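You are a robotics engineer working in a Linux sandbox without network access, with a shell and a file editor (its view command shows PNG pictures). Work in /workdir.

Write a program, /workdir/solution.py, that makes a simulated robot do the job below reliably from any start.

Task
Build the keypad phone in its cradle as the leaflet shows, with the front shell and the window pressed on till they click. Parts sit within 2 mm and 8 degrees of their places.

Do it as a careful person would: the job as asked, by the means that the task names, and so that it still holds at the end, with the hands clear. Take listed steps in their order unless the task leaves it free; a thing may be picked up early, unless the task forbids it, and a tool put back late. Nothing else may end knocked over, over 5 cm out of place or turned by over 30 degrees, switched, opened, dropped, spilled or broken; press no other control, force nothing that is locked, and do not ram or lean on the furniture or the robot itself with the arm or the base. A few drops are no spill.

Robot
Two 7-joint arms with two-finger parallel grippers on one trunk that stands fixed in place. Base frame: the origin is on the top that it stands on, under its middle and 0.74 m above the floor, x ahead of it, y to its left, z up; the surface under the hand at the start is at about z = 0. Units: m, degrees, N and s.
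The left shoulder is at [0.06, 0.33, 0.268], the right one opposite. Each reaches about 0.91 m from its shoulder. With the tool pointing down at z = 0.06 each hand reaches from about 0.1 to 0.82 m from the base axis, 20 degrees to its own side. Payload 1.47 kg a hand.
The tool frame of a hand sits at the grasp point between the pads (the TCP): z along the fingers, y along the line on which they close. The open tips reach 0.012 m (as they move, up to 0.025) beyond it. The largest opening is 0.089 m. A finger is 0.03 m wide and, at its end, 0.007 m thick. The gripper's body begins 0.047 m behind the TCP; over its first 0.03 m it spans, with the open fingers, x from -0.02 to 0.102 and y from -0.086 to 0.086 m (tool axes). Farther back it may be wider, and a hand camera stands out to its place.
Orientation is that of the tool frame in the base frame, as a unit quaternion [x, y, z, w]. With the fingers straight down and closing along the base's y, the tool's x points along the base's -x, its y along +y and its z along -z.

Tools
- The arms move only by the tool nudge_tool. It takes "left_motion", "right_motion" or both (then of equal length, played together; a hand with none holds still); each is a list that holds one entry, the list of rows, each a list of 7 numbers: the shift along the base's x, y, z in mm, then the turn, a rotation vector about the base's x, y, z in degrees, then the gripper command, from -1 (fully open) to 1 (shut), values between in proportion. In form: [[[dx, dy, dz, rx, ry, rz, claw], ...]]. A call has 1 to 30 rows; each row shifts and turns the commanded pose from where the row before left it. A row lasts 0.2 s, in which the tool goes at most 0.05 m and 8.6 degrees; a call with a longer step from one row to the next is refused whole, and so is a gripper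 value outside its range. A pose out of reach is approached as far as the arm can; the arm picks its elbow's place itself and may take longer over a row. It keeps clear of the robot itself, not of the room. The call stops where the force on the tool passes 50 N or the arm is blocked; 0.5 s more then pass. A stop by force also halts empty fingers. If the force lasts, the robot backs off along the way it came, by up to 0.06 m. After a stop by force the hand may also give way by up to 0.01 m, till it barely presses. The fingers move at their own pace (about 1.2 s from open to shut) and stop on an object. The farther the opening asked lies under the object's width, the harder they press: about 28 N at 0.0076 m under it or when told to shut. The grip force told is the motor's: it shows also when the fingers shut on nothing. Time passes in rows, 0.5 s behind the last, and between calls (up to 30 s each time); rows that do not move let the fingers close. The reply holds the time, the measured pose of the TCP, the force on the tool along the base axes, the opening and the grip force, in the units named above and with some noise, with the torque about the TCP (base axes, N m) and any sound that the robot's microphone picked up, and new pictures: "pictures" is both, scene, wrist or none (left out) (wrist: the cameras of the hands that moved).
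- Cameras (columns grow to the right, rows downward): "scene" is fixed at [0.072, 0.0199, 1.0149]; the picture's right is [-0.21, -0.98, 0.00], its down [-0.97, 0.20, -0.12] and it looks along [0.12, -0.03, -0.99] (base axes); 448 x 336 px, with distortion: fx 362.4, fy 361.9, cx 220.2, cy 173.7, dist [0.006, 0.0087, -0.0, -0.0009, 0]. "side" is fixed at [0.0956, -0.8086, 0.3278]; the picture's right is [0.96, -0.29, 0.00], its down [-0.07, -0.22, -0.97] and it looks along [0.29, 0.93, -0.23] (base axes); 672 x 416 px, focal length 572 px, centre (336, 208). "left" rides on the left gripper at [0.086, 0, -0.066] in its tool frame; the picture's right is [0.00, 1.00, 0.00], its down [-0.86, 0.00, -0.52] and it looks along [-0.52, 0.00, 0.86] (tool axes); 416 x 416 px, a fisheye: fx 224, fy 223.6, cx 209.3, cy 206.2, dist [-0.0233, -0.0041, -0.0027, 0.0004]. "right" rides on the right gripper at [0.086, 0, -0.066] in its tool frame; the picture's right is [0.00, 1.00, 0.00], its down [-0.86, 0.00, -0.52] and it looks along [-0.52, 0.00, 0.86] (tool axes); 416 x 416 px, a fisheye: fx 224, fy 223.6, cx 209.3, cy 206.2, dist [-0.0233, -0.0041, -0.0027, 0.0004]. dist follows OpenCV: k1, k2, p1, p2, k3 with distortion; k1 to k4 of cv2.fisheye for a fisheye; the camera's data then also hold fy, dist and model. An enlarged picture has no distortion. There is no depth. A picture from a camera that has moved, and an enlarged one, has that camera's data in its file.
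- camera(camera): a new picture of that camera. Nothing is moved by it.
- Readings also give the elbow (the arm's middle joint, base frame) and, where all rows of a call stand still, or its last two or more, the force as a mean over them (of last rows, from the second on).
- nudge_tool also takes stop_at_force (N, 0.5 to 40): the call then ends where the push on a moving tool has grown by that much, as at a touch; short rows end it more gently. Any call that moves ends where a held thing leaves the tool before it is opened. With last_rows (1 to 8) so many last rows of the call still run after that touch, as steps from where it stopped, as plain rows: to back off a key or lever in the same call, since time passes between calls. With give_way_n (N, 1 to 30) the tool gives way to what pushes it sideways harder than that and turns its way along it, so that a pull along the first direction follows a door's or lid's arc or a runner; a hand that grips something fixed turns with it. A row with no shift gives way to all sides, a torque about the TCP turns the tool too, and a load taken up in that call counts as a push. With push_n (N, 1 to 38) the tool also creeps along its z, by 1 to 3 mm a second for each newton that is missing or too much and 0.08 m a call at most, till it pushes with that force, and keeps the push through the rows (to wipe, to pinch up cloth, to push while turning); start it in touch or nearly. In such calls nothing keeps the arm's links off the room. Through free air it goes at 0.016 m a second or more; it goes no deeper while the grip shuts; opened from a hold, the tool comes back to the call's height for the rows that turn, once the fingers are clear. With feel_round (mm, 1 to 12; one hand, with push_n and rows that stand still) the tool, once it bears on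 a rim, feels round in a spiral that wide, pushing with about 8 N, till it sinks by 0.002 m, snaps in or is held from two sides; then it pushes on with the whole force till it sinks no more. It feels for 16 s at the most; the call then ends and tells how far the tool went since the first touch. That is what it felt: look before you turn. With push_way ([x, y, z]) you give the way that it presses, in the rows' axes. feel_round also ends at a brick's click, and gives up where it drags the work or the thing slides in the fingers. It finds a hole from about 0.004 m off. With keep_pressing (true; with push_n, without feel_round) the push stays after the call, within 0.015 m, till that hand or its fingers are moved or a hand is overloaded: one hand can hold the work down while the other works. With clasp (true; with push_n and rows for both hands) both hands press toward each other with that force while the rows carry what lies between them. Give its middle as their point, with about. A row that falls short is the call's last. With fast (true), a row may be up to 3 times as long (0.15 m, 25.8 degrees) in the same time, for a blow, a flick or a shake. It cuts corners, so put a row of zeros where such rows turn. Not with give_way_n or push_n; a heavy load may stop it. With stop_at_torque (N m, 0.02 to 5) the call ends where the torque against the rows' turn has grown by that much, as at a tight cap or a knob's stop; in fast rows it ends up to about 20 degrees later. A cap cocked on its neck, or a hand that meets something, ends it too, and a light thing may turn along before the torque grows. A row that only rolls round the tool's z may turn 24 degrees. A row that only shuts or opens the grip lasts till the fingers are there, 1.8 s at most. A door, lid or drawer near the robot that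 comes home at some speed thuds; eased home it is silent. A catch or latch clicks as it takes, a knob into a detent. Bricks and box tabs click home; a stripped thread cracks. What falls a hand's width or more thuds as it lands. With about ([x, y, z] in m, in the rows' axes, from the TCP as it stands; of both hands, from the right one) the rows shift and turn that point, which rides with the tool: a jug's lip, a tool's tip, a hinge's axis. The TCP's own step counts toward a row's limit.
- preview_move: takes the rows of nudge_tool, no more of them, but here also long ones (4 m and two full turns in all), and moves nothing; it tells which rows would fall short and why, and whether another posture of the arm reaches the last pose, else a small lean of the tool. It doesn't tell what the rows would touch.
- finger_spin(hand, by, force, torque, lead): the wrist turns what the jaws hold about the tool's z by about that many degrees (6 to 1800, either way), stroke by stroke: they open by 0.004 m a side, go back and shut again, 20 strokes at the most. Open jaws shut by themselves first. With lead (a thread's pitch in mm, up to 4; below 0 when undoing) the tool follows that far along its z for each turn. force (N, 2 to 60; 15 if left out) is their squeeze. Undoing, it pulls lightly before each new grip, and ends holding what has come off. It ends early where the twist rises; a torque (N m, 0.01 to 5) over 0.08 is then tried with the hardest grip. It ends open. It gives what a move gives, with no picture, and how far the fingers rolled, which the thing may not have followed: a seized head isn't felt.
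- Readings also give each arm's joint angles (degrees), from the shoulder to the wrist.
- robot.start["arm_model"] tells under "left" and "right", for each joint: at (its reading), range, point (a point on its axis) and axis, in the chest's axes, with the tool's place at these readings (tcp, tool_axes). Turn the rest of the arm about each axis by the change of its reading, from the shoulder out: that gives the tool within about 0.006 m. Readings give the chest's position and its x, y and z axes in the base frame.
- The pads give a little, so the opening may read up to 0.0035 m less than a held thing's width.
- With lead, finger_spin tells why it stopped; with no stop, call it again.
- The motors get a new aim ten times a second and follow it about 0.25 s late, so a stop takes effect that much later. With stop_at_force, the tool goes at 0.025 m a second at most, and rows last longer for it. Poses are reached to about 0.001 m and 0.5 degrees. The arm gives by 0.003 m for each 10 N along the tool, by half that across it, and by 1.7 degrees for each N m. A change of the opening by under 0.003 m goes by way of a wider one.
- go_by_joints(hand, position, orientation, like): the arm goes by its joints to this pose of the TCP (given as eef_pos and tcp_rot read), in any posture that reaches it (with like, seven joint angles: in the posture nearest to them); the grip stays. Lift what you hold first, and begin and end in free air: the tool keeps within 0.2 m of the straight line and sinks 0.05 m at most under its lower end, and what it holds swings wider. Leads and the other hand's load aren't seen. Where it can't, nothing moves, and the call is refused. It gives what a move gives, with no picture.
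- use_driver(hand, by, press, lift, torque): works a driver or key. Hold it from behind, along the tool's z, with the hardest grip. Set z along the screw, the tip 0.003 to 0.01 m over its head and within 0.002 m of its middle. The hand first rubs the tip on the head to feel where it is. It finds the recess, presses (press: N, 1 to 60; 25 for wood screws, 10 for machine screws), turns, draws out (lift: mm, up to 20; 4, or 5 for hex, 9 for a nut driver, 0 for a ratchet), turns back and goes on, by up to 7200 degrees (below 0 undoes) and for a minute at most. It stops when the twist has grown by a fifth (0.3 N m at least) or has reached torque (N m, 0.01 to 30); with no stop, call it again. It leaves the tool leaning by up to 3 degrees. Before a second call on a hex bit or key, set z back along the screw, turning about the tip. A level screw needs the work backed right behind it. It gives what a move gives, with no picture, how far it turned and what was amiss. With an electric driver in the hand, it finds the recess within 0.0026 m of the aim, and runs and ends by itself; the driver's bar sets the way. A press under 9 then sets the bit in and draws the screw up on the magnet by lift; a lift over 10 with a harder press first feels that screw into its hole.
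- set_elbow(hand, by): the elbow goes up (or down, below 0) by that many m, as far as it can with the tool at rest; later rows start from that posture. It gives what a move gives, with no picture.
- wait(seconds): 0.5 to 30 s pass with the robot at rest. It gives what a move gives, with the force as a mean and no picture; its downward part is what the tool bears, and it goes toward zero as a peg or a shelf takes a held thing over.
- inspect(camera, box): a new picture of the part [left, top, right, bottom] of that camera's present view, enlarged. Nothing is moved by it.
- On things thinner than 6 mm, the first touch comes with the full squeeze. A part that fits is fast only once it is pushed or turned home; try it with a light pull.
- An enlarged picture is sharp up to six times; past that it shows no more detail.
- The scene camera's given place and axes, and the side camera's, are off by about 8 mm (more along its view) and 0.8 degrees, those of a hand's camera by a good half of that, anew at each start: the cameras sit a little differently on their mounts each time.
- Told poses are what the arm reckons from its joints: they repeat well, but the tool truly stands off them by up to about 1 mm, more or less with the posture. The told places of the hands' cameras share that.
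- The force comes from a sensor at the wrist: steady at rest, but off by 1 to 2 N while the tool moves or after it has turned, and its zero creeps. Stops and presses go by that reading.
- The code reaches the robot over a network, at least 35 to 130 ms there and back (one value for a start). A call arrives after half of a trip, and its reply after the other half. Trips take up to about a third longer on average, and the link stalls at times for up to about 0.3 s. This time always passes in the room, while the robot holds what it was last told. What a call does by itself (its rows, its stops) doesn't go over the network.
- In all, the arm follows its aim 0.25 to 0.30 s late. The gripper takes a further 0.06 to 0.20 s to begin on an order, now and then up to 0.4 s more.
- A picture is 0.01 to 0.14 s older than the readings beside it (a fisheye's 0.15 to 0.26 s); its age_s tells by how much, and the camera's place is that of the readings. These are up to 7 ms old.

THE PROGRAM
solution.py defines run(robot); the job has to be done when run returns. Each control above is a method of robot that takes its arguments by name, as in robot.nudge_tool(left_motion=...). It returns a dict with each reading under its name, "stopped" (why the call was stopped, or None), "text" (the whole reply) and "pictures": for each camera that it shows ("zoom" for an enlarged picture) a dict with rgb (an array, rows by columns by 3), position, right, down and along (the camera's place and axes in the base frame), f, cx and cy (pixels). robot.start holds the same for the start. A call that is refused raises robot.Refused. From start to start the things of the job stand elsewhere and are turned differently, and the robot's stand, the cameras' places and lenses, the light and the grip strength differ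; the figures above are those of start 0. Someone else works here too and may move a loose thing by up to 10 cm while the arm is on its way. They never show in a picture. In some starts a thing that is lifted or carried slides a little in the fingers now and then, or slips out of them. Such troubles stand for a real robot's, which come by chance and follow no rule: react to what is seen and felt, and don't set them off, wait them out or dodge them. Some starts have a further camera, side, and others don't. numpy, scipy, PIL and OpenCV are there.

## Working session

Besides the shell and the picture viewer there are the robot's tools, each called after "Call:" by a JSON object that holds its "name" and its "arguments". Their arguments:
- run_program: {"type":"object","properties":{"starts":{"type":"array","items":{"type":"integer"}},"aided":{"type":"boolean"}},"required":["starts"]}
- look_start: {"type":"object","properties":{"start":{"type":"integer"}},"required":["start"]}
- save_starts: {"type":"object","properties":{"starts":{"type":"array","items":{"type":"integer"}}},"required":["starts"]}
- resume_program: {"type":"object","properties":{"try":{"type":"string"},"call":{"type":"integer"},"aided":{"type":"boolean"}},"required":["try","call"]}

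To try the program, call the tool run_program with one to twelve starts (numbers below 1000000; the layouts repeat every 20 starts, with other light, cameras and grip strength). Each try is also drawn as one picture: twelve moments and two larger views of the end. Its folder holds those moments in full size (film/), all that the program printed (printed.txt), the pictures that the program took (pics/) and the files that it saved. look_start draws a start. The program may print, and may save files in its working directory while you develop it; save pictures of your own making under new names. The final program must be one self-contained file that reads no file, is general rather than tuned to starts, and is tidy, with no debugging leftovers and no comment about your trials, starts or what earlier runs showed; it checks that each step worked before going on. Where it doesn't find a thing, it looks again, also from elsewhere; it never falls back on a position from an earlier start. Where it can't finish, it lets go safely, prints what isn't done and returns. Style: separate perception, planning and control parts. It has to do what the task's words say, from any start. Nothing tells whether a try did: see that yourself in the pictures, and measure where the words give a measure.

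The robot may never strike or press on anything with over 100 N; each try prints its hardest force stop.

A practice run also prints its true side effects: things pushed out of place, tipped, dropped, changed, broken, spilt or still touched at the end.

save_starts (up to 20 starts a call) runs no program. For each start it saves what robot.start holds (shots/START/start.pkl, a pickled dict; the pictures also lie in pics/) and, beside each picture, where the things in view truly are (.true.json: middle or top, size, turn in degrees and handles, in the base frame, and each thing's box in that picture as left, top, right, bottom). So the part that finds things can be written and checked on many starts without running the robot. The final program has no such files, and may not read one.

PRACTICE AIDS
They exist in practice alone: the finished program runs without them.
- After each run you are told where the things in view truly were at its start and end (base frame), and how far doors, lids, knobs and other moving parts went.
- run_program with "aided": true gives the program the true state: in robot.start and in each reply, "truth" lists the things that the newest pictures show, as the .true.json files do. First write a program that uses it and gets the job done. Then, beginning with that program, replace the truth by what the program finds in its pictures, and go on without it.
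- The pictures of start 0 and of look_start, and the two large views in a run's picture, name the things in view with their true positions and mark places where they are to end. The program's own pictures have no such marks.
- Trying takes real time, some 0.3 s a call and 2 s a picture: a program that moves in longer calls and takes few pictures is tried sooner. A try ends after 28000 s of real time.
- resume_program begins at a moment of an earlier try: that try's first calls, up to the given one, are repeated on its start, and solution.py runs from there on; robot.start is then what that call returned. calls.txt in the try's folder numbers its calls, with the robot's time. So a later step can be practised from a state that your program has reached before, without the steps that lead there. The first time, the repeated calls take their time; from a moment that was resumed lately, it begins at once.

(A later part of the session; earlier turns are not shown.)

Call:
{"name": "run_program", "arguments": {"starts": [33,34,35,36,37,39,24,27,28,30,38,21], "aided": true}}

```text
start 33: the program crashed; ended at 151 s after 107 calls; force stops 0; side effects: none; picture: runs/017_start33/film.png
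truly, at the start (base frame, m): antenna block middle [0.19, 0.337, 0.003], turned -53.0 degrees; loudspeaker middle [0.148, -0.034, 0.003], turned 173.0 degrees; camera module middle [0.156, 0.253, 0.003], turned 77.0 degrees; vibration motor middle [0.377, -0.025, 0.003], turned -18.0 degrees; grey battery middle [0.43, 0.306, 0.008], turned 42.0 degrees; main board middle [0.406, 0.225, 0.013], turned -95.0 degrees; key mat middle [0.247, -0.222, 0.015], turned -107.0 degrees; small display middle [0.271, -0.14, 0.014], turned -107.0 degrees; earpiece middle [0.094, -0.139, 0.002], turned 166.0 degrees; front shell middle [0.378, -0.219, 0.011], turned -107.0 degrees; display window middle [0.331, -0.163, 0.013], turned -107.0 degrees; back shell middle [0.293, 0.02, 0.018], turned -90.0 degrees; parts board middle [0.359, 0.229, 0.006], turned -95.0 degrees; leaflet middle [0.609, 0.084, 0.133], turned -97.0 degrees; parts board middle [0.318, -0.201, 0.006], turned -107.0 degrees
truly, at the end (base frame, m): antenna block middle [0.19, 0.337, 0.003], turned -53.0 degrees; loudspeaker middle [0.148, -0.034, 0.003], turned 173.0 degrees; camera module middle [0.156, 0.253, 0.003], turned 77.0 degrees; vibration motor middle [0.377, -0.025, 0.003], turned -18.0 degrees; grey battery middle [0.43, 0.306, 0.008], turned 42.0 degrees; main board middle [0.406, 0.225, 0.013], turned -95.0 degrees; key mat middle [0.247, -0.222, 0.015], turned -107.0 degrees; small display middle [0.271, -0.14, 0.014], turned -107.0 degrees; earpiece middle [0.094, -0.139, 0.002], turned 166.0 degrees; front shell middle [0.378, -0.219, 0.011], turned -107.0 degrees; display window middle [0.331, -0.163, 0.013], turned -107.0 degrees
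real 539
Traceback (most recent call last):
  File "solution.py", line 1755, in run
    try: _run(robot)
         ~~~~^^^^^^^
  File "solution.py", line 1668, in run
    builder.build()
    ~~~~~~~~~~~~~^^
  File "solution.py", line 1662, in build
    self.install(model)
    ~~~~~~~~~~~~^^^^^^^
  File "solution.py", line 1695, in g
    r=f(self,*a,**k)
  File "solution.py", line 1626, in install
    if not self.bring(model):
           ~~~~~~~~~~^^^^^^^
  File "solution.py", line 1545, in bring
    hand, grasp = self.plan(model, self.bench.seat(self.bench.active, model))
                  ~~~~~~~~~^^^^^^^^^^^^^^^^^^^^^^^^^^^^^^^^^^^^^^^^^^^^^^^^^^
  File "solution.py", line 1696, in g
    if after: after(r,self,*a,**k)
              ~~~~~^^^^^^^^^^^^^^^
TypeError: _pl() takes 3 positional arguments but 4 were given

start 34: the program crashed; ended at 154 s after 107 calls; force stops 0; side effects: none; picture: runs/017_start34/film.png
truly, at the start (base frame, m): antenna block middle [0.273, 0.202, 0.008], turned 87.0 degrees; loudspeaker middle [0.286, 0.371, 0.003], turned -56.0 degrees; camera module middle [0.368, 0.151, 0.008], turned 1.0 degrees; vibration motor middle [0.377, 0.004, 0.003], turned -45.0 degrees; grey battery middle [0.321, 0.287, 0.006], turned -119.0 degrees; main board middle [0.334, 0.186, 0.013], turned -91.0 degrees; key mat middle [0.17, -0.196, 0.015], turned -122.0 degrees; small display middle [0.215, -0.124, 0.014], turned -122.0 degrees; earpiece middle [0.426, 0.039, 0.002], turned 46.0 degrees; front shell middle [0.298, -0.228, 0.011], turned -122.0 degrees; display window middle [0.267, -0.162, 0.013], turned -122.0 degrees; leaflet middle [0.569, -0.025, 0.133], turned -93.0 degrees; back shell middle [0.293, 0.02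, 0.018], turned -90.0 degrees; parts board middle [0.244, -0.195, 0.006], turned -122.0 degrees; parts board middle [0.286, 0.187, 0.006], turned -91.0 degrees
truly, at the end (base frame, m): antenna block middle [0.273, 0.202, 0.008], turned 87.0 degrees; loudspeaker middle [0.286, 0.371, 0.003], turned -56.0 degrees; vibration motor middle [0.377, 0.004, 0.003], turned -45.0 degrees; grey battery middle [0.321, 0.287, 0.006], turned -119.0 degrees; main board middle [0.334, 0.186, 0.013], turned -91.0 degrees; key mat middle [0.17, -0.196, 0.015], turned -122.0 degrees; small display middle [0.215, -0.124, 0.014], turned -122.0 degrees; front shell middle [0.298, -0.228, 0.011], turned -122.0 degrees; display window middle [0.267, -0.162, 0.013], turned -122.0 degrees
real 606
Traceback (most recent call last):
  File "solution.py", line 1755, in run
    try: _run(robot)
         ~~~~^^^^^^^
  File "solution.py", line 1668, in run
    builder.build()
    ~~~~~~~~~~~~~^^
  File "solution.py", line 1662, in build
    self.install(model)
    ~~~~~~~~~~~~^^^^^^^
  File "solution.py", line 1695, in g
    r=f(self,*a,**k)
  File "solution.py", line 1626, in install
    if not self.bring(model):
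           ~~~~~~~~~~^^^^^^^
  File "solution.py", line 1545, in bring
    hand, grasp = self.plan(model, self.bench.seat(self.bench.active, model))
                  ~~~~~~~~~^^^^^^^^^^^^^^^^^^^^^^^^^^^^^^^^^^^^^^^^^^^^^^^^^^
  File "solution.py", line 1696, in g
    if after: after(r,self,*a,**k)
              ~~~~~^^^^^^^^^^^^^^^
TypeError: _pl() takes 3 positional arguments but 4 were given

start 35: the program crashed; ended at 146 s after 107 calls; force stops 0; side effects: none; picture: runs/017_start35/film.png
truly, at the start (base frame, m): antenna block middle [0.143, 0.147, 0.003], turned 153.0 degrees; loudspeaker middle [0.35, 0.169, 0.008], turned -45.0 degrees; vibration motor middle [0.407, 0.167, 0.008], turned -111.0 degrees; grey battery middle [0.124, 0.084, 0.003], turned 170.0 degrees; main board middle [0.373, 0.103, 0.013], turned -90.0 degrees; key mat middle [0.249, -0.318, 0.015], turned -82.0 degrees; small display middle [0.237, -0.234, 0.014], turned -82.0 degrees; earpiece middle [0.294, -0.428, 0.002], turned 60.0 degrees; front shell middle [0.367, -0.26, 0.011], turned -82.0 degrees; display window middle [0.301, -0.23, 0.013], turned -82.0 degrees; leaflet middle [0.545, -0.093, 0.133], turned -88.0 degrees; connector bracket middle [0.365, -0.549, 0.007], turned -90.0 degrees; new battery middle [0.365, -0.616, 0.014], turned -90.0 degrees; parts board middle [0.323, -0.615, 0.006], turned -90.0 degrees; parts board middle [0.325, 0.103, 0.006], turned -90.0 degrees; new screen middle [0.281, -0.615, 0.012], turned -90.0 degrees
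truly, at the end (base frame, m): antenna block middle [0.143, 0.147, 0.003], turned 153.0 degrees; loudspeaker middle [0.35, 0.169, 0.008], turned -45.0 degrees; vibration motor middle [0.407, 0.167, 0.008], turned -111.0 degrees; grey battery middle [0.124, 0.084, 0.003], turned 170.0 degrees; main board middle [0.373, 0.103, 0.013], turned -90.0 degrees; key mat middle [0.249, -0.318, 0.015], turned -82.0 degrees; small display middle [0.237, -0.234, 0.014], turned -82.0 degrees; earpiece middle [0.294, -0.428, 0.002], turned 60.0 degrees; front shell middle [0.367, -0.26, 0.011], turned -82.0 degrees; display window middle [0.301, -0.23, 0.013], turned -82.0 degrees
real 507
Traceback (most recent call last):
  File "solution.py", line 1755, in run
    try: _run(robot)
         ~~~~^^^^^^^
  File "solution.py", line 1668, in run
    builder.build()
    ~~~~~~~~~~~~~^^
  File "solution.py", line 1662, in build
    self.install(model)
    ~~~~~~~~~~~~^^^^^^^
  File "solution.py", line 1695, in g
    r=f(self,*a,**k)
  File "solution.py", line 1626, in install
    if not self.bring(model):
           ~~~~~~~~~~^^^^^^^
  File "solution.py", line 1545, in bring
    hand, grasp = self.plan(model, self.bench.seat(self.bench.active, model))
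                  ~~~~~~~~~^^^^^^^^^^^^^^^^^^^^^^^^^^^^^^^^^^^^^^^^^^^^^^^^^^
  File "solution.py", line 1696, in g
    if after: after(r,self,*a,**k)
              ~~~~~^^^^^^^^^^^^^^^
TypeError: _pl() takes 3 positional arguments but 4 were given

start 36: the program ran to its end; ended at 1036 s after 876 calls; force stops 0; side effects: none; picture: runs/017_start36/film.png
truly, at the start (base frame, m): antenna block middle [0.176, 0.133, 0.003], turned -171.0 degrees; loudspeaker middle [0.299, 0.28, 0.003], turned -29.0 degrees; camera module middle [0.366, -0.153, 0.003], turned 17.0 degrees; grey battery middle [0.379, 0.008, 0.003], turned 9.0 degrees; main board middle [0.34, 0.17, 0.013], turned -86.0 degrees; key mat middle [0.176, -0.299, 0.015], turned -90.0 degrees; small display middle [0.176, -0.214, 0.014], turned -90.0 degrees; earpiece middle [0.409, -0.25, 0.002], turned -177.0 degrees; front shell middle [0.301, -0.259, 0.011], turned -90.0 degrees; display window middle [0.24, -0.219, 0.013], turned -90.0 degrees; leaflet middle [0.557, 0.001, 0.133], turned -84.0 degrees; connector bracket middle [0.315, -0.499, 0.007], turned -90.0 degrees; new battery middle [0.315, -0.566, 0.014], turned -90.0 degrees; parts board middle [0.273, -0.565, 0.006], turned -90.0 degrees; new screen middle [0.231, -0.565, 0.012], turned -90.0 degrees; back shell middle [0.243, -0.03, 0.018], turned -90.0 degrees
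truly, at the end (base frame, m): antenna block middle [0.176, 0.133, 0.003], turned -171.0 degrees; loudspeaker middle [0.299, 0.28, 0.003], turned -29.0 degrees; camera module middle [0.366, -0.153, 0.003], turned 17.0 degrees; grey battery middle [0.379, 0.008, 0.003], turned 9.0 degrees; main board middle [0.332, 0.207, 0.013], turned -87.0 degrees; key mat middle [0.17, -0.295, 0.015], turned -91.0 degrees; small display middle [0.171, -0.209, 0.014], turned -90.0 degrees; earpiece middle [0.409, -0.25, 0.002], turned -177.0 degrees; front shell middle [0.301, -0.259, 0.011], turned -90.0 degrees; display window middle [0.246, -0.224, 0.013], turned -91.0 degrees
laid down main board
laid down main board
laid down display
laid down display
laid down key mat
laid down key mat
laid down display window
laid down display window
Giving up: the vibration motor is nowhere to be seen.
Not done: vibration motor, camera module, loudspeaker, antenna block, battery, main board, earpiece, display, key mat, front shell, display window.
real 1702

start 37: the program crashed; ended at 145 s after 97 calls; force stops 0; side effects: none; picture: runs/017_start37/film.png
truly, at the start (base frame, m): antenna block middle [0.169, 0.527, 0.003], turned -56.0 degrees; loudspeaker middle [0.426, 0.463, 0.007], turned -180.0 degrees; camera module middle [0.339, 0.396, 0.003], turned -89.0 degrees; vibration motor middle [0.227, 0.373, 0.003], turned -177.0 degrees; grey battery middle [0.363, 0.621, 0.006], turned 48.0 degrees; main board middle [0.385, 0.517, 0.013], turned -89.0 degrees; key mat middle [0.192, 0.046, 0.015], turned -65.0 degrees; small display middle [0.157, 0.123, 0.014], turned -65.0 degrees; earpiece middle [0.343, 0.298, 0.002], turned -51.0 degrees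; front shell middle [0.29, 0.134, 0.011], turned -65.0 degrees; display window middle [0.217, 0.145, 0.013], turned -65.0 degrees; connector bracket middle [0.365, -0.149, 0.007], turned -90.0 degrees; parts board middle [0.232, 0.108, 0.006], turned -65.0 degrees; parts board middle [0.337, 0.516, 0.006], turned -89.0 degrees; leaflet middle [0.582, 0.34, 0.133], turned -94.0 degrees; new battery middle [0.365, -0.217, 0.014], turned -90.0 degrees
truly, at the end (base frame, m): antenna block middle [0.169, 0.527, 0.003], turned -56.0 degrees; loudspeaker middle [0.426, 0.463, 0.007], turned -180.0 degrees; vibration motor middle [0.227, 0.373, 0.003], turned -177.0 degrees; grey battery middle [0.363, 0.621, 0.006], turned 48.0 degrees; main board middle [0.385, 0.517, 0.013], turned -89.0 degrees; key mat middle [0.192, 0.046, 0.015], turned -65.0 degrees; small display middle [0.157, 0.123, 0.014], turned -65.0 degrees; front shell middle [0.29, 0.134, 0.011], turned -65.0 degrees; display window middle [0.217, 0.145, 0.013], turned -65.0 degrees
real 593
Traceback (most recent call last):
  File "solution.py", line 1755, in run
    try: _run(robot)
         ~~~~^^^^^^^
  File "solution.py", line 1668, in run
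    builder.build()
    ~~~~~~~~~~~~~^^
  File "solution.py", line 1662, in build
    self.install(model)
    ~~~~~~~~~~~~^^^^^^^
  File "solution.py", line 1695, in g
    r=f(self,*a,**k)
  File "solution.py", line 1626, in install
    if not self.bring(model):
           ~~~~~~~~~~^^^^^^^
  File "solution.py", line 1545, in bring
    hand, grasp = self.plan(model, self.bench.seat(self.bench.active, model))
                  ~~~~~~~~~^^^^^^^^^^^^^^^^^^^^^^^^^^^^^^^^^^^^^^^^^^^^^^^^^^
  File "solution.py", line 1696, in g
    if after: after(r,self,*a,**k)
              ~~~~~^^^^^^^^^^^^^^^
TypeError: _pl() takes 3 positional arguments but 4 were given

start 39: the program crashed; ended at 161 s after 107 calls; force stops 0; side effects: none; picture: runs/017_start39/film.png
truly, at the start (base frame, m): antenna block middle [0.346, 0.228, 0.008], turned 135.0 degrees; loudspeaker middle [0.136, 0.24, 0.003], turned 21.0 degrees; camera module middle [0.446, 0.079, 0.003], turned -9.0 degrees; vibration motor middle [0.426, 0.009, 0.003], turned -141.0 degrees; grey battery middle [0.38, 0.027, 0.003], turned 92.0 degrees; main board middle [0.404, 0.233, 0.013], turned -97.0 degrees; key mat middle [0.289, -0.277, 0.015], turned -65.0 degrees; small display middle [0.253, -0.2, 0.014], turned -65.0 degrees; earpiece middle [0.313, -0.067, 0.002], turned -72.0 degrees; front shell middle [0.386, -0.189, 0.011], turned -65.0 degrees; display window middle [0.313, -0.178, 0.013], turned -65.0 degrees; leaflet middle [0.597, 0.018, 0.133], turned -96.0 degrees; parts board middle [0.328, -0.215, 0.006], turned -65.0 degrees; parts board middle [0.356, 0.239, 0.006], turned -97.0 degrees; back shell middle [0.293, 0.02, 0.018], turned -90.0 degrees; connector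 bracket middle [0.365, -0.449, 0.007], turned -90.0 degrees
truly, at the end (base frame, m): antenna block middle [0.346, 0.228, 0.008], turned 135.0 degrees; loudspeaker middle [0.136, 0.24, 0.003], turned 21.0 degrees; camera module middle [0.446, 0.079, 0.003], turned -9.0 degrees; vibration motor middle [0.426, 0.009, 0.003], turned -141.0 degrees; grey battery middle [0.38, 0.027, 0.003], turned 92.0 degrees; main board middle [0.404, 0.233, 0.013], turned -97.0 degrees; key mat middle [0.289, -0.277, 0.015], turned -65.0 degrees; small display middle [0.253, -0.2, 0.014], turned -65.0 degrees; earpiece middle [0.313, -0.067, 0.002], turned -72.0 degrees; front shell middle [0.386, -0.189, 0.011], turned -65.0 degrees; display window middle [0.313, -0.178, 0.013], turned -65.0 degrees
real 623
Traceback (most recent call last):
  File "solution.py", line 1755, in run
    try: _run(robot)
         ~~~~^^^^^^^
  File "solution.py", line 1668, in run
    builder.build()
    ~~~~~~~~~~~~~^^
  File "solution.py", line 1662, in build
    self.install(model)
    ~~~~~~~~~~~~^^^^^^^
  File "solution.py", line 1695, in g
    r=f(self,*a,**k)
  File "solution.py", line 1626, in install
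    if not self.bring(model):
           ~~~~~~~~~~^^^^^^^
  File "solution.py", line 1545, in bring
    hand, grasp = self.plan(model, self.bench.seat(self.bench.active, model))
                  ~~~~~~~~~^^^^^^^^^^^^^^^^^^^^^^^^^^^^^^^^^^^^^^^^^^^^^^^^^^
  File "solution.py", line 1696, in g
    if after: after(r,self,*a,**k)
              ~~~~~^^^^^^^^^^^^^^^
TypeError: _pl() takes 3 positional arguments but 4 were given

start 24: the program crashed; ended at 156 s after 107 calls; force stops 0; side effects: none; picture: runs/017_start24/film.png
truly, at the start (base frame, m): antenna block middle [0.061, 0.129, 0.003], turned 145.0 degrees; loudspeaker middle [0.2, 0.303, 0.003], turned -45.0 degrees; camera module middle [0.213, 0.193, 0.003], turned 42.0 degrees; vibration motor middle [0.249, 0.349, 0.003], turned -50.0 degrees; grey battery middle [0.331, 0.245, 0.008], turned 98.0 degrees; main board middle [0.432, 0.241, 0.013], turned -91.0 degrees; key mat middle [0.294, -0.24, 0.015], turned -100.0 degrees; small display middle [0.309, -0.156, 0.014], turned -100.0 degrees; front shell middle [0.424, -0.223, 0.011], turned -100.0 degrees; display window middle [0.371, -0.172, 0.013], turned -100.0 degrees; parts board middle [0.384, 0.242, 0.006], turned -91.0 degrees; parts board middle [0.362, -0.211, 0.006], turned -100.0 degrees; leaflet middle [0.593, 0.01, 0.133], turned -91.0 degrees; back shell middle [0.293, 0.02, 0.018], turned -90.0 degrees; connector bracket middle [0.365, -0.449, 0.007], turned -90.0 degrees
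truly, at the end (base frame, m): antenna block middle [0.061, 0.129, 0.003], turned 145.0 degrees; loudspeaker middle [0.2, 0.303, 0.003], turned -45.0 degrees; camera module middle [0.213, 0.193, 0.003], turned 42.0 degrees; vibration motor middle [0.249, 0.349, 0.003], turned -50.0 degrees; grey battery middle [0.331, 0.245, 0.008], turned 98.0 degrees; main board middle [0.432, 0.241, 0.013], turned -91.0 degrees; key mat middle [0.294, -0.24, 0.015], turned -100.0 degrees; small display middle [0.309, -0.156, 0.014], turned -100.0 degrees; front shell middle [0.424, -0.223, 0.011], turned -100.0 degrees; display window middle [0.371, -0.172, 0.013], turned -100.0 degrees
real 598
Traceback (most recent call last):
  File "solution.py", line 1755, in run
    try: _run(robot)
         ~~~~^^^^^^^
  File "solution.py", line 1668, in run
    builder.build()
    ~~~~~~~~~~~~~^^
  File "solution.py", line 1662, in build
    self.install(model)
    ~~~~~~~~~~~~^^^^^^^
  File "solution.py", line 1695, in g
    r=f(self,*a,**k)
  File "solution.py", line 1626, in install
    if not self.bring(model):
           ~~~~~~~~~~^^^^^^^
  File "solution.py", line 1545, in bring
    hand, grasp = self.plan(model, self.bench.seat(self.bench.active, model))
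                  ~~~~~~~~~^^^^^^^^^^^^^^^^^^^^^^^^^^^^^^^^^^^^^^^^^^^^^^^^^^
  File "solution.py", line 1696, in g
    if after: after(r,self,*a,**k)
              ~~~~~^^^^^^^^^^^^^^^
TypeError: _pl() takes 3 positional arguments but 4 were given

start 27: the program crashed; ended at 156 s after 105 calls; force stops 0; side effects: none; picture: runs/017_start27/film.png
truly, at the start (base frame, m): antenna block middle [0.108, 0.02, 0.003], turned 41.0 degrees; loudspeaker middle [0.337, 0.207, 0.008], turned 124.0 degrees; camera module middle [0.333, 0.309, 0.003], turned 33.0 degrees; vibration motor middle [0.135, 0.198, 0.003], turned 31.0 degrees; grey battery middle [0.377, -0.082, 0.003], turned 136.0 degrees; main board middle [0.348, 0.14, 0.013], turned -91.0 degrees; key mat middle [0.25, -0.391, 0.015], turned -65.0 degrees; small display middle [0.214, -0.314, 0.014], turned -65.0 degrees; earpiece middle [0.174, -0.059, 0.002], turned -46.0 degrees; front shell middle [0.346, -0.303, 0.011], turned -65.0 degrees; display window middle [0.274, -0.292, 0.013], turned -65.0 degrees; parts board middle [0.289, -0.329, 0.006], turned -65.0 degrees; leaflet middle [0.559, -0.121, 0.133], turned -89.0 degrees; connector bracket middle [0.315, -0.549, 0.007], turned -90.0 degrees; parts board middle [0.3, 0.141, 0.006], turned -91.0 degrees; back shell middle [0.243, -0.08, 0.018], turned -90.0 degrees
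truly, at the end (base frame, m): antenna block middle [0.108, 0.02, 0.003], turned 41.0 degrees; loudspeaker middle [0.337, 0.207, 0.008], turned 124.0 degrees; camera module middle [0.333, 0.309, 0.003], turned 33.0 degrees; vibration motor middle [0.135, 0.198, 0.003], turned 31.0 degrees; grey battery middle [0.377, -0.082, 0.003], turned 136.0 degrees; main board middle [0.348, 0.14, 0.013], turned -91.0 degrees; key mat middle [0.25, -0.391, 0.015], turned -65.0 degrees; small display middle [0.214, -0.314, 0.014], turned -65.0 degrees; earpiece middle [0.174, -0.059, 0.002], turned -46.0 degrees; front shell middle [0.346, -0.303, 0.011], turned -65.0 degrees; display window middle [0.274, -0.292, 0.013], turned -65.0 degrees
real 599
Traceback (most recent call last):
  File "solution.py", line 1755, in run
    try: _run(robot)
         ~~~~^^^^^^^
  File "solution.py", line 1668, in run
    builder.build()
    ~~~~~~~~~~~~~^^
  File "solution.py", line 1662, in build
    self.install(model)
    ~~~~~~~~~~~~^^^^^^^
  File "solution.py", line 1695, in g
    r=f(self,*a,**k)
  File "solution.py", line 1626, in install
    if not self.bring(model):
           ~~~~~~~~~~^^^^^^^
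  File "solution.py", line 1545, in bring
    hand, grasp = self.plan(model, self.bench.seat(self.bench.active, model))
                  ~~~~~~~~~^^^^^^^^^^^^^^^^^^^^^^^^^^^^^^^^^^^^^^^^^^^^^^^^^^
  File "solution.py", line 1696, in g
    if after: after(r,self,*a,**k)
              ~~~~~^^^^^^^^^^^^^^^
TypeError: _pl() takes 3 positional arguments but 4 were given

start 28: the program crashed; ended at 155 s after 106 calls; force stops 0; side effects: none; picture: runs/017_start28/film.png
truly, at the start (base frame, m): antenna block middle [0.194, 0.1, 0.003], turned -20.0 degrees; loudspeaker middle [0.248, 0.158, 0.003], turned -1.0 degrees; camera module middle [0.422, 0.085, 0.003], turned -170.0 degrees; vibration motor middle [0.447, -0.064, 0.003], turned 135.0 degrees; grey battery middle [0.249, 0.227, 0.006], turned -83.0 degrees; main board middle [0.359, 0.36, 0.013], turned -75.0 degrees; key mat middle [0.247, -0.133, 0.015], turned -82.0 degrees; small display middle [0.236, -0.049, 0.014], turned -82.0 degrees; earpiece middle [0.445, 0.201, 0.002], turned 117.0 degrees; front shell middle [0.366, -0.077, 0.011], turned -82.0 degrees; display window middle [0.3, -0.045, 0.013], turned -82.0 degrees; parts board middle [0.303, -0.085, 0.006], turned -82.0 degrees; parts board middle [0.312, 0.348, 0.006], turned -75.0 degrees; leaflet middle [0.605, 0.073, 0.133], turned -93.0 degrees; back shell middle [0.293, 0.12, 0.018], turned -90.0 degrees; connector bracket middle [0.365, -0.349, 0.007], turned -90.0 degrees
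truly, at the end (base frame, m): antenna block middle [0.194, 0.1, 0.003], turned -20.0 degrees; loudspeaker middle [0.248, 0.158, 0.003], turned -1.0 degrees; camera module middle [0.422, 0.085, 0.003], turned -170.0 degrees; vibration motor middle [0.447, -0.064, 0.003], turned 135.0 degrees; grey battery middle [0.249, 0.227, 0.006], turned -83.0 degrees; main board middle [0.359, 0.36, 0.013], turned -75.0 degrees; key mat middle [0.247, -0.133, 0.015], turned -82.0 degrees; small display middle [0.236, -0.049, 0.014], turned -82.0 degrees; earpiece middle [0.445, 0.201, 0.002], turned 117.0 degrees; front shell middle [0.366, -0.077, 0.011], turned -82.0 degrees; display window middle [0.3, -0.045, 0.013], turned -82.0 degrees
real 604
Traceback (most recent call last):
  File "solution.py", line 1755, in run
    try: _run(robot)
         ~~~~^^^^^^^
  File "solution.py", line 1668, in run
    builder.build()
    ~~~~~~~~~~~~~^^
  File "solution.py", line 1662, in build
    self.install(model)
    ~~~~~~~~~~~~^^^^^^^
  File "solution.py", line 1695, in g
    r=f(self,*a,**k)
  File "solution.py", line 1626, in install
    if not self.bring(model):
           ~~~~~~~~~~^^^^^^^
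  File "solution.py", line 1545, in bring
    hand, grasp = self.plan(model, self.bench.seat(self.bench.active, model))
                  ~~~~~~~~~^^^^^^^^^^^^^^^^^^^^^^^^^^^^^^^^^^^^^^^^^^^^^^^^^^
  File "solution.py", line 1696, in g
    if after: after(r,self,*a,**k)
              ~~~~~^^^^^^^^^^^^^^^
TypeError: _pl() takes 3 positional arguments but 4 were given

start 30: the program crashed; ended at 152 s after 107 calls; force stops 0; side effects: none; picture: runs/017_start30/film.png
truly, at the start (base frame, m): antenna block middle [0.461, 0.199, 0.003], turned 1.0 degrees; loudspeaker middle [0.112, 0.098, 0.003], turned -54.0 degrees; camera module middle [0.41, -0.036, 0.003], turned 19.0 degrees; vibration motor middle [0.416, 0.075, 0.003], turned -123.0 degrees; grey battery middle [0.149, 0.223, 0.003], turned 131.0 degrees; main board middle [0.381, 0.212, 0.013], turned -82.0 degrees; key mat middle [0.13, -0.188, 0.015], turned -105.0 degrees; small display middle [0.151, -0.106, 0.014], turned -105.0 degrees; earpiece middle [0.297, -0.342, 0.002], turned 126.0 degrees; front shell middle [0.261, -0.181, 0.011], turned -105.0 degrees; display window middle [0.212, -0.127, 0.013], turned -105.0 degrees; leaflet middle [0.6, 0.114, 0.133], turned -93.0 degrees; back shell middle [0.293, 0.02, 0.018], turned -90.0 degrees; parts board middle [0.334, 0.206, 0.006], turned -82.0 degrees; parts board middle [0.2, -0.165, 0.006], turned -105.0 degrees; connector bracket middle [0.365, -0.449, 0.007], turned -90.0 degrees
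truly, at the end (base frame, m): antenna block middle [0.461, 0.199, 0.003], turned 1.0 degrees; loudspeaker middle [0.112, 0.098, 0.003], turned -54.0 degrees; camera module middle [0.41, -0.036, 0.003], turned 19.0 degrees; vibration motor middle [0.416, 0.075, 0.003], turned -123.0 degrees; grey battery middle [0.149, 0.223, 0.003], turned 131.0 degrees; main board middle [0.381, 0.212, 0.013], turned -82.0 degrees; key mat middle [0.13, -0.188, 0.015], turned -105.0 degrees; small display middle [0.151, -0.106, 0.014], turned -105.0 degrees; earpiece middle [0.297, -0.342, 0.002], turned 126.0 degrees; front shell middle [0.261, -0.181, 0.011], turned -105.0 degrees; display window middle [0.212, -0.127, 0.013], turned -105.0 degrees
real 607
Traceback (most recent call last):
  File "solution.py", line 1755, in run
    try: _run(robot)
         ~~~~^^^^^^^
  File "solution.py", line 1668, in run
    builder.build()
    ~~~~~~~~~~~~~^^
  File "solution.py", line 1662, in build
    self.install(model)
    ~~~~~~~~~~~~^^^^^^^
  File "solution.py", line 1695, in g
    r=f(self,*a,**k)
  File "solution.py", line 1626, in install
    if not self.bring(model):
           ~~~~~~~~~~^^^^^^^
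  File "solution.py", line 1545, in bring
    hand, grasp = self.plan(model, self.bench.seat(self.bench.active, model))
                  ~~~~~~~~~^^^^^^^^^^^^^^^^^^^^^^^^^^^^^^^^^^^^^^^^^^^^^^^^^^
  File "solution.py", line 1696, in g
    if after: after(r,self,*a,**k)
              ~~~~~^^^^^^^^^^^^^^^
TypeError: _pl() takes 3 positional arguments but 4 were given

start 38: the program crashed; ended at 147 s after 107 calls; force stops 0; side effects: none; picture: runs/017_start38/film.png
truly, at the start (base frame, m): loudspeaker middle [0.221, 0.096, 0.003], turned 63.0 degrees; grey battery middle [0.377, -0.016, 0.003], turned -116.0 degrees; main board middle [0.278, 0.24, 0.013], turned -100.0 degrees; key mat middle [0.193, -0.26, 0.015], turned -88.0 degrees; small display middle [0.191, -0.175, 0.014], turned -88.0 degrees; front shell middle [0.317, -0.217, 0.011], turned -88.0 degrees; display window middle [0.255, -0.178, 0.013], turned -88.0 degrees; leaflet middle [0.58, 0.122, 0.133], turned -93.0 degrees; parts board middle [0.254, -0.218, 0.006], turned -88.0 degrees; back shell middle [0.293, 0.02, 0.018], turned -90.0 degrees; parts board middle [0.231, 0.249, 0.006], turned -100.0 degrees; connector bracket middle [0.365, -0.449, 0.007], turned -90.0 degrees
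truly, at the end (base frame, m): loudspeaker middle [0.221, 0.096, 0.003], turned 63.0 degrees; vibration motor middle [0.371, 0.181, 0.003], turned 0.0 degrees; grey battery middle [0.377, -0.016, 0.003], turned -116.0 degrees; main board middle [0.278, 0.24, 0.013], turned -100.0 degrees; key mat middle [0.193, -0.26, 0.015], turned -88.0 degrees; small display middle [0.191, -0.175, 0.014], turned -88.0 degrees; front shell middle [0.317, -0.217, 0.011], turned -88.0 degrees; display window middle [0.255, -0.178, 0.013], turned -88.0 degrees
real 616
Traceback (most recent call last):
  File "solution.py", line 1755, in run
    try: _run(robot)
         ~~~~^^^^^^^
  File "solution.py", line 1668, in run
    builder.build()
    ~~~~~~~~~~~~~^^
  File "solution.py", line 1662, in build
    self.install(model)
    ~~~~~~~~~~~~^^^^^^^
  File "solution.py", line 1695, in g
    r=f(self,*a,**k)
  File "solution.py", line 1626, in install
    if not self.bring(model):
           ~~~~~~~~~~^^^^^^^
  File "solution.py", line 1545, in bring
    hand, grasp = self.plan(model, self.bench.seat(self.bench.active, model))
                  ~~~~~~~~~^^^^^^^^^^^^^^^^^^^^^^^^^^^^^^^^^^^^^^^^^^^^^^^^^^
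  File "solution.py", line 1696, in g
    if after: after(r,self,*a,**k)
              ~~~~~^^^^^^^^^^^^^^^
TypeError: _pl() takes 3 positional arguments but 4 were given

start 21: the program crashed; ended at 157 s after 107 calls; force stops 0; side effects: none; picture: runs/017_start21/film.png
truly, at the start (base frame, m): antenna block middle [0.277, 0.154, 0.008], turned -112.0 degrees; loudspeaker middle [0.303, -0.171, 0.003], turned 43.0 degrees; camera module middle [0.389, -0.054, 0.003], turned 100.0 degrees; vibration motor middle [0.32, 0.148, 0.008], turned -41.0 degrees; grey battery middle [0.188, 0.224, 0.003], turned 58.0 degrees; main board middle [0.389, 0.13, 0.013], turned -95.0 degrees; key mat middle [0.341, -0.337, 0.015], turned -97.0 degrees; small display middle [0.352, -0.253, 0.014], turned -97.0 degrees; front shell middle [0.47, -0.313, 0.011], turned -97.0 degrees; display window middle [0.414, -0.266, 0.013], turned -97.0 degrees; parts board middle [0.408, -0.306, 0.006], turned -97.0 degrees; leaflet middle [0.55, 0.04, 0.133], turned -91.0 degrees; parts board middle [0.341, 0.134, 0.006], turned -95.0 degrees; back shell middle [0.293, -0.08, 0.018], turned -90.0 degrees; connector bracket middle [0.365, -0.549, 0.007], turned -90.0 degrees; new battery middle [0.365, -0.617, 0.014], turned -90.0 degrees
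truly, at the end (base frame, m): antenna block middle [0.277, 0.154, 0.008], turned -112.0 degrees; loudspeaker middle [0.303, -0.171, 0.003], turned 43.0 degrees; vibration motor middle [0.32, 0.148, 0.008], turned -41.0 degrees; grey battery middle [0.188, 0.224, 0.003], turned 58.0 degrees; main board middle [0.389, 0.13, 0.013], turned -95.0 degrees; key mat middle [0.341, -0.337, 0.015], turned -97.0 degrees; small display middle [0.352, -0.253, 0.014], turned -97.0 degrees; front shell middle [0.47, -0.313, 0.011], turned -97.0 degrees; display window middle [0.414, -0.266, 0.013], turned -97.0 degrees
real 598
Traceback (most recent call last):
  File "solution.py", line 1755, in run
    try: _run(robot)
         ~~~~^^^^^^^
  File "solution.py", line 1668, in run
    builder.build()
    ~~~~~~~~~~~~~^^
  File "solution.py", line 1662, in build
    self.install(model)
    ~~~~~~~~~~~~^^^^^^^
  File "solution.py", line 1695, in g
    r=f(self,*a,**k)
  File "solution.py", line 1626, in install
    if not self.bring(model):
           ~~~~~~~~~~^^^^^^^
  File "solution.py", line 1545, in bring
    hand, grasp = self.plan(model, self.bench.seat(self.bench.active, model))
                  ~~~~~~~~~^^^^^^^^^^^^^^^^^^^^^^^^^^^^^^^^^^^^^^^^^^^^^^^^^^
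  File "solution.py", line 1696, in g
    if after: after(r,self,*a,**k)
              ~~~~~^^^^^^^^^^^^^^^
TypeError: _pl() takes 3 positional arguments but 4 were given
```

```bash
cd /workdir && cat src/70_bench.py src/60_hand.py
```

```text
# --------------------------------------------------------------------------------------
# Control: looking round the bench, and keeping track of where everything is
# --------------------------------------------------------------------------------------

class Bench:
    """The two hands, and what their cameras have found."""

    def __init__(self, robot):
        chest = frame(1000 * np.array(robot.start["chest position"]), robot.start["chest axes"])
        arms = {side: Arm(robot.start["arm_model"][side], chest) for side in ("left", "right")}
        self.room = Room(list(arms.values()))
        self.hands = [Hand(robot, side, arm, self.room) for side, arm in arms.items()]
        self.active = None
        self.cradle = None                           # the back shell's rough pose
        self.lying = {}                              # what lies about, in the base frame
        self.measured = set()                        # what has been seen from close by
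        self.built = {BACK_SHELL: np.eye(4)}         # what sits in the phone, in the phone's frame

    def use(self, hand):
        """Makes way for the hand: only one is over the table at a time."""
        if self.active not in (None, hand):
            self.active.travel(self.room.parking(self.active.arm))
        self.active = hand
        return hand

    def things(self, hand, without=None):
        known = {**self.lying, **{model: hand.phone @ T for model, T in self.built.items()}}
        return {model: T for model, T in known.items() if model is not without}

    def seat(self, hand, model, like=None):
        """The part's pose once it is built in; of those that look alike, the one turned most `like` a pose."""
        base, place = SEATS[model]
        seat = hand.phone @ self.built[base] @ pose(place)
        turns = 0 if like is None else round((yaw_of(like) - yaw_of(seat)) / model.symmetry)
        return seat @ turn(Z, turns * model.symmetry)

    def is_at_seat(self, hand, model, within):
        """Whether the part was last seen within so many mm sideways, and degrees, of its seat."""
        T = self.lying[model]
        off = inverse(self.seat(hand, model, like=T)) @ T
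        return np.linalg.norm(off[:2, 3]) < within[0] and abs(yaw_of(off)) < within[1]

    def by_ease(self, point):
        """The hands, the one better placed for work at the point first."""
        def hardship(hand):
            poses = [flat(*point[:2], LOWEST_TRAVEL, yaw) @ FINGERS_DOWN for yaw in range(0, 360, 45)]
            return (sum(hand.posture(T, LOOK_OPENING) is None for T in poses) - 2.5 * (hand is self.active)
                    + abs(np.linalg.norm(point[:2] - hand.arm.shoulder[:2]) - 420) / 100)
        return sorted(self.hands, key=hardship)

    def look(self, target, radius, hands=None, **how):
        """Takes the first of the hands that can to where it sees the target, and returns the view."""
        for hand in hands or self.by_ease(target):
            goal = self.room.viewpoint(hand.arm, hand.tool, target, LOOK_OPENING, **how)
            if goal is not None:
                self.use(hand).withdraw()
                hand.travel(goal)
                return hand.view(target, radius)
        raise Mishap(f"no hand can get a look at {target.round()}")

    def clear_hands(self):
        for hand in self.hands:
            goal = self.room.parking(hand.arm)
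            hand.swing(goal, hand.arm.joints_for(goal))

    def find_cradle(self):
        for x, y in itertools.product((290, 200), (0, 300, -300, 150, -150, 450)):
            view = self.look(np.array([x, y, CRADLE_SIZE[2]]), 240, distance=330, slant=5)
            score, rough = search(view, BACK_SHELL, view.target, 220)[0]
            if score > 0.7:
                view = self.look(rough[:3, 3], 90, distance=180, slant=25)
                fits = [fit_shell(view, rough @ turn(Z, yaw)) for yaw in (0, 180)]
                T, support = best_fit([view], BACK_SHELL, fits, FREE, 0.5)
                if support > 0.5:
                    self.cradle = flat(*T[:2, 3], CRADLE_SIZE[2], yaw_of(T))
                    return
        raise Mishap("the cradle with the back shell is nowhere to be seen")

    def find_leaflet(self):
        for aside in (0, 200, -200):
            view = self.look(self.cradle[:3, 3] + (200, aside, 0), 340, distance=420, slant=10)
            score, T = leaflet_in(view, self.cradle)
            if score > 22:
                self.room.leaflet = T
                return
        raise Mishap("the leaflet is nowhere to be seen")

    def calibrate(self, hand):
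        """Finds how the hand's camera sits, and where the back shell is as this arm reckons."""
        self.use(hand).set_opening(FULL_OPENING)
        goals = [self.cradle @ flat(0, 0, 58, yaw) @ FINGERS_DOWN @ pose(-ahead * X)
                 for yaw, ahead in ((0, 10), (90, 0), (90, 90), (180, 10), (270, 0), (270, 90))]
        views, tools = [], []
        for goal in sorted((T for T in goals if hand.posture(T) is not None), key=lambda T: hand.posture(T)[6]):
            hand.travel(goal)
            views.append(hand.view(self.cradle[:3, 3], 68))
            tools.append(hand.tool)
        mount, phone, support = calibrate(views, tools, hand.mount, self.cradle) if len(views) > 2 else (None, None, 0)
        if support < 0.62:
            self.cradle = self.cradle @ turn(Z, 180)
            raise Mishap("the views of the back shell do not agree")

        hand.set_opening(4)
        floor = [flat(*phone[:2, 3], CRADLE_SIZE[2], yaw_of(phone)) @ flat(-15, 0, FLOOR + tip_reach(4), yaw) @ FINGERS_DOWN
                 for yaw in (0, 180)]
        floor = max(floor, key=lambda T: -np.inf if hand.posture(T) is None else hand.posture(T)[6])
        hand.travel(hovering(floor))
        if hand.feel(moved(floor, 4 * Z), step=4) or not hand.feel(moved(floor, -4 * Z)):
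            raise Mishap("the fingers did not meet the back shell where it was seen")
        height = hand.tool[2, 3] - tip_reach(4) - FLOOR
        hand.mount, hand.phone = moved(mount, Z * (phone[2, 3] - height)), flat(*phone[:2, 3], height, yaw_of(phone))
        hand.rise()

    def stations(self):
        """Middles of areas that together cover the bench, the nearest to the hand first."""
        sides = (1, 0, -1) if self.active.side == "left" else (-1, 0, 1)
        return [np.array([300, self.cradle[1, 3] + side * 250, 5]) for side in sides]

    def scan(self, middle, slant=10):
        """One view of a wide area from high above, and enlargements of its pieces."""
        wide = self.look(middle, 240, distance=340, slant=slant)
        return [wide, *(self.active.view(middle + (x, y, 0), 100) for x in (-155, 0, 155) for y in (-130, 0, 130))]

    def candidates(self, model, views):
        """Poses at which the views may show the part, with their scores, the likeliest first."""
        views = [view for view in views if (view.radius > 150) == (model.radius > 35)]
        found = [sighting for view in views for sighting in sightings(view, model)]
        found += [speck for view in views if model.radius < 15 for speck in specks(view)]
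        found = [(score - 0.3 * self.is_taken(model, T), T) for score, T in found
                 if self.room.distance(T[None, :3, 3])[0] > 2 and abs(T[1, 3] - self.cradle[1, 3]) < 520 - model.radius]
        return sorted((sighting for sighting in found if sighting[0] > 0.38), key=lambda sighting: -sighting[0])

    def is_taken(self, model, T):
        """Whether another thing of the same kind is known to lie at this place."""
        kind = PARTS_BOARDS if model in PARTS_BOARDS else [BACK_SHELL, *SEATS]
        return any(other.solids[0].distance(apply(inverse(place), T[:3, 3])) < 1
                   for other, place in self.things(self.active, without=model).items() if other in kind)

    def survey(self):
        """Notes roughly where the parts and the boards under them lie, going by the surest sightings first."""
        views = [view for middle in self.stations() for view in self.scan(middle)]
        plain = [two_toned(view) for view in views]
        for model in PARTS_BOARDS:
            for _, T in self.candidates(model, plain)[:1]:
                self.lying[model] = fit(plain, model, flat(*T[:2, 3], 0, yaw_of(T)), reach=8)
        found = [(score, model, T) for model in SEATS for score, T in self.candidates(model, views)]
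        for score, model, T in sorted(found, key=lambda sighting: -sighting[0]):
            if model not in self.lying and not self.is_taken(model, T) and (score > 0.6 or model.radius < 15):
                self.lying[model] = T
                if model in STANDS:
                    self.lying[STANDS[model]] = flat(*T[:2, 3], 0, yaw_of(T))

    def measure(self, model, near):
        """The part's pose from close by, from two sides if there is room. None if it is not near the pose given."""
        how = {"radius": model.radius + 12, "distance": 65 + 1.3 * max(model.radius - 25, 0)}
        views = [self.look(apply(near, model.top), slant=-12, **how)]
        score, rough = search(views[0], model, near[:3, 3], 14)[0]
        if score < (0.45 if model.radius < 15 else 0.25):
            return None
        with contextlib.suppress(Mishap):
            views.append(self.look(apply(rough, model.top), hands=[self.active], earlier=views, slant=33, **how))
        T, support = measure(views, model, rough)
        if support < 0.55 or T[2, 3] < -5:
            return None
        if tilt_of(T) > max(2.5, 55 / model.radius):
            return T
        T = fit(views, model, flat(*(apply(T, model.top) - model.top), yaw_of(T)), LEVEL, 0.5)
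        if model in STANDS and model not in self.measured and abs(T[2, 3] - STANDS[model].size[2]) < 3:
            self.lying[STANDS[model]] = flat(*T[:2, 3], 0, yaw_of(T))
        self.measured.add(model)
        return at_height(views[0], model, T, resting_height(model, T, self.things(self.active, without=model)))

    def guesses(self, model, middles):
        """Where the part was last known, then what new looks round there and at the middles turn up."""
        if model in self.lying:
            yield self.lying[model]
            middles = [self.lying[model][:3, 3], *middles]
        for (slant, aside), middle in itertools.product(((10, 0), (25, 45)), middles):
            tried = []
            with contextlib.suppress(Mishap):
                for _, T in self.candidates(model, self.scan(np.r_[middle[:2], 5] + aside * X, slant)):
                    if len(tried) < 4 and all(np.linalg.norm(T[:2, 3] - place) > 10 for place in tried):
                        tried.append(T[:2, 3])
                        yield T

    def locate(self, model, middles=None):
        """Finds the part, wherever it has got to, and measures its pose. Tells whether it was found."""
        for guess in self.guesses(model, middles or self.stations()):
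            with contextlib.suppress(Mishap):
                T = self.measure(model, guess)
                if T is not None:
                    self.lying[model] = T
                    return True
        self.lying.pop(model, None)
        return False

    def sight_seat(self, hand, model, T):
        """Corrects the hand's reckoning of the phone by a view of the part's seat, with the part at T."""
        base, place = SEATS[model]
        view = hand.view(apply(hand.phone @ self.built[base], np.multiply(place, (0.7, 0, 1))), max(model.radius + 8, 40))
        view.hide(apply(T, 1.03 * model.corners))
        for other in list(self.built)[list(self.built).index(base) + 1:]:
            view.hide(apply(hand.phone @ self.built[other], other.corners))
        seen, support = best_fit([view], base, [hand.phone @ self.built[base]], (1, 1, 0, 0, 0, 0.1), 1.2)
        if support > 0.35:
            hand.phone = seen @ inverse(self.built[base])

    def confirm(self, hand, model, T):
        """The part's pose as the hand sees it from where it is, given that it lies close to T."""
        top = apply(T, model.top)
        view = hand.view(top, model.radius + 8)
        found = apply(search(view, model, top - model.top, 7)[0][1], model.top)
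        shifts = [found - top, *(T[:3, :3] @ way * 1.5 for way in (0 * X, X, -X, Y, -Y))]
        seen, support = best_fit([view], model, [moved(T, shift) for shift in shifts], reach=1.2)
        if support < 0.4:
            raise Mishap(f"the {model.name} is not where it was expected")
        return seen
# --------------------------------------------------------------------------------------
# Control: one hand
# --------------------------------------------------------------------------------------

STILL = np.zeros(6)
LOOK_OPENING = 60               # at which the fingers hide little from the hand's camera


class Mishap(Exception):
    """A step went wrong, and may be tried again."""


class Slip(Mishap):
    """A part fell out of the fingers."""


class Hand:
    """Moves one arm, works its fingers and takes pictures with its camera."""

    def __init__(self, robot, side, arm, room):
        self.robot, self.side, self.arm, self.room = robot, side, arm, room
        self.reply, self.lens = robot.start, robot.start["pictures"][side]
        self.aim, self.asked_opening, self.steady = self.tool, FULL_OPENING, False
        camera = frame(1000 * np.array(self.lens["position"]), [self.lens[k] for k in ("right", "down", "along")])
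        self.mount = inverse(self.tool) @ camera
        self.phone = None           # the back shell's pose as this arm reckons it
        self.load = None            # the part between the fingers
        self.clicks = 0             # how many the microphone has picked up

    @property
    def tool(self):
        return pose(1000 * np.array(self.reply[self.side + "_eef_pos"]),
                    Rotation.from_quat(self.reply[self.side + "_tcp_rot"]).as_rotvec(degrees=True))

    @property
    def joints(self):
        return np.array(self.reply[self.side + "_joint angles"], float)

    @property
    def opening(self):
        return 1000 * self.reply[self.side + "_opening"]

    def call(self, control, **arguments):
        try:
            reply = getattr(self.robot, control)(**arguments)
        except self.robot.Refused as refusal:
            raise Mishap(f"{control} was refused: {refusal}") from refusal
        self.clicks += any(sound in str(reply.get("heard")) for sound in ("snap", "click"))
        return reply

    def act(self, control, **arguments):
        """Calls a control that gives readings. Returns why it was cut short, if it was."""
        self.reply, self.steady = self.call(control, **arguments), control == "wait"
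        stopped = self.reply["stopped"]
        if stopped:
            self.aim = self.tool
        if self.load and (self.opening < self.asked_opening + 2 or "left the tool" in str(stopped)):
            lost, self.load = self.load, None
            raise Slip(f"the {lost.name} slipped out of the fingers")
        return stopped

    def play(self, steps, **options):
        """Runs rows of shifts and turns. Returns why they were cut short, if they were."""
        claw = float(np.clip(1 - 2 * self.asked_opening / FULL_OPENING, -1, 1))
        rows = [[*map(float, step), claw] for step in steps]
        return self.act("nudge_tool", **{self.side + "_motion": [rows]}, **options)

    def move(self, goal, step=8.0, **options):
        """Goes a short way in a straight line. Returns why it was cut short, if it was."""
        way, self.aim = difference(goal, self.aim), goal
        rows = min(int(max(np.linalg.norm(way[:3]) / step, np.linalg.norm(way[3:]) / 5)) + 1, 30)
        return self.play([way / rows] * rows, **options)

    def feel(self, goal, step=1.0):
        """Goes slowly toward the goal, and tells whether it touched something on the way."""
        return bool(self.move(goal, step, stop_at_force=3))

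    def settle(self, goal, sideways, upward=np.inf):
        """Comes to rest at the goal, within so many mm each way. Tells whether it was stopped by a touch.

        The arm ignores tiny steps, so each correction goes with a little hop.
        """
        touches, hop = [self.feel(goal, step=4)], np.r_[2 * Z, 0, 0, 0]
        for leniency in np.linspace(1, 2.2, 13):
            error = difference(goal, self.tool)
            is_there = np.linalg.norm(error[:2]) < sideways * leniency and abs(error[2]) < upward * leniency
            if touches[-2:] == [True, True] or is_there and not touches[-1]:
                break
            touches.append(bool(self.play([0.7 * error + hop, -hop], stop_at_force=4)))
        self.aim = self.tool if touches[-1] else goal
        return touches[-1]

    def push(self, force, way=STILL):
        """Presses along the fingers, which already touch, and meanwhile goes a short way aside."""
        self.play([STILL] * 3 + [way / 5] * 5, push_n=force)
        self.aim = self.tool

    def set_opening(self, opening):
        self.load, self.asked_opening = None, max(opening, 0)
        self.play([STILL] * 3)

    def grip(self, model, width, **options):
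        """Closes the fingers on the part, first gently and then firmly."""
        for squeeze in (2.5, 6):
            self.asked_opening = max(width - squeeze, 0)
            self.play([STILL] * 3, **options)
        if self.opening < self.asked_opening + 2:
            raise Mishap(f"the fingers did not get hold of the {model.name}")
        self.load = model

    def rise(self):
        """Goes straight up to where the hand can travel."""
        for _ in range(3):
            if self.tool[2, 3] < LOWEST_TRAVEL + 2:
                self.move(moved(self.aim, Z * (LOWEST_TRAVEL + 5 - self.tool[2, 3])))

    def withdraw(self):
        """Rises, and opens the fingers for the camera to see."""
        self.rise()
        if self.asked_opening != LOOK_OPENING:
            self.set_opening(LOOK_OPENING)

    def posture(self, goal, opening=None):
        return self.room.posture(self.arm, goal, opening or self.opening)

    def can_reach(self, goal, opening):
        """Whether the hand can come straight down to the pose."""
        return all(self.room.posture(self.arm, T, opening) is not None for T in (goal, hovering(goal)))

    def swing(self, goal, joints):
        """Goes to the pose by the arm's joints."""
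        stopped = self.act("go_by_joints", hand=self.side, position=(goal[:3, 3] / 1000).tolist(),
                           orientation=Rotation.from_matrix(goal[:3, :3]).as_quat().tolist(), like=joints.tolist())
        if stopped:
            raise Mishap(f"the {self.side} arm was {stopped}")
        self.aim = goal

    def travel(self, goal):
        """Goes anywhere through free air. A goal that it cannot get to is shunned for a while."""
        self.rise()
        try:
            stops = self.room.route(self.arm, self.joints, goal, self.opening)
            if stops is None:
                raise Mishap(f"the {self.side} arm has no clear way")
            for stop in stops:
                self.swing(*stop)
        except Mishap as mishap:
            if not isinstance(mishap, Slip):
                self.room.shunned.append((self.arm, goal))
            raise

    def view(self, target, radius):
        """An enlarged picture of what lies within the radius of the target."""
        if not self.steady:
            self.act("wait", seconds=0.5)
        camera = self.tool @ self.mount
        circle = [apply(flat(*target, yaw), radius * X) for yaw in range(0, 360, 30)]
        box = fisheye_box(self.lens, apply(inverse(camera), circle))
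        view = View(self.call("inspect", camera=self.side, box=box)["pictures"]["zoom"], camera, target, radius)
        for body in hand_outlines(self.opening):
            view.hide(apply(self.tool, body))
        return view
```

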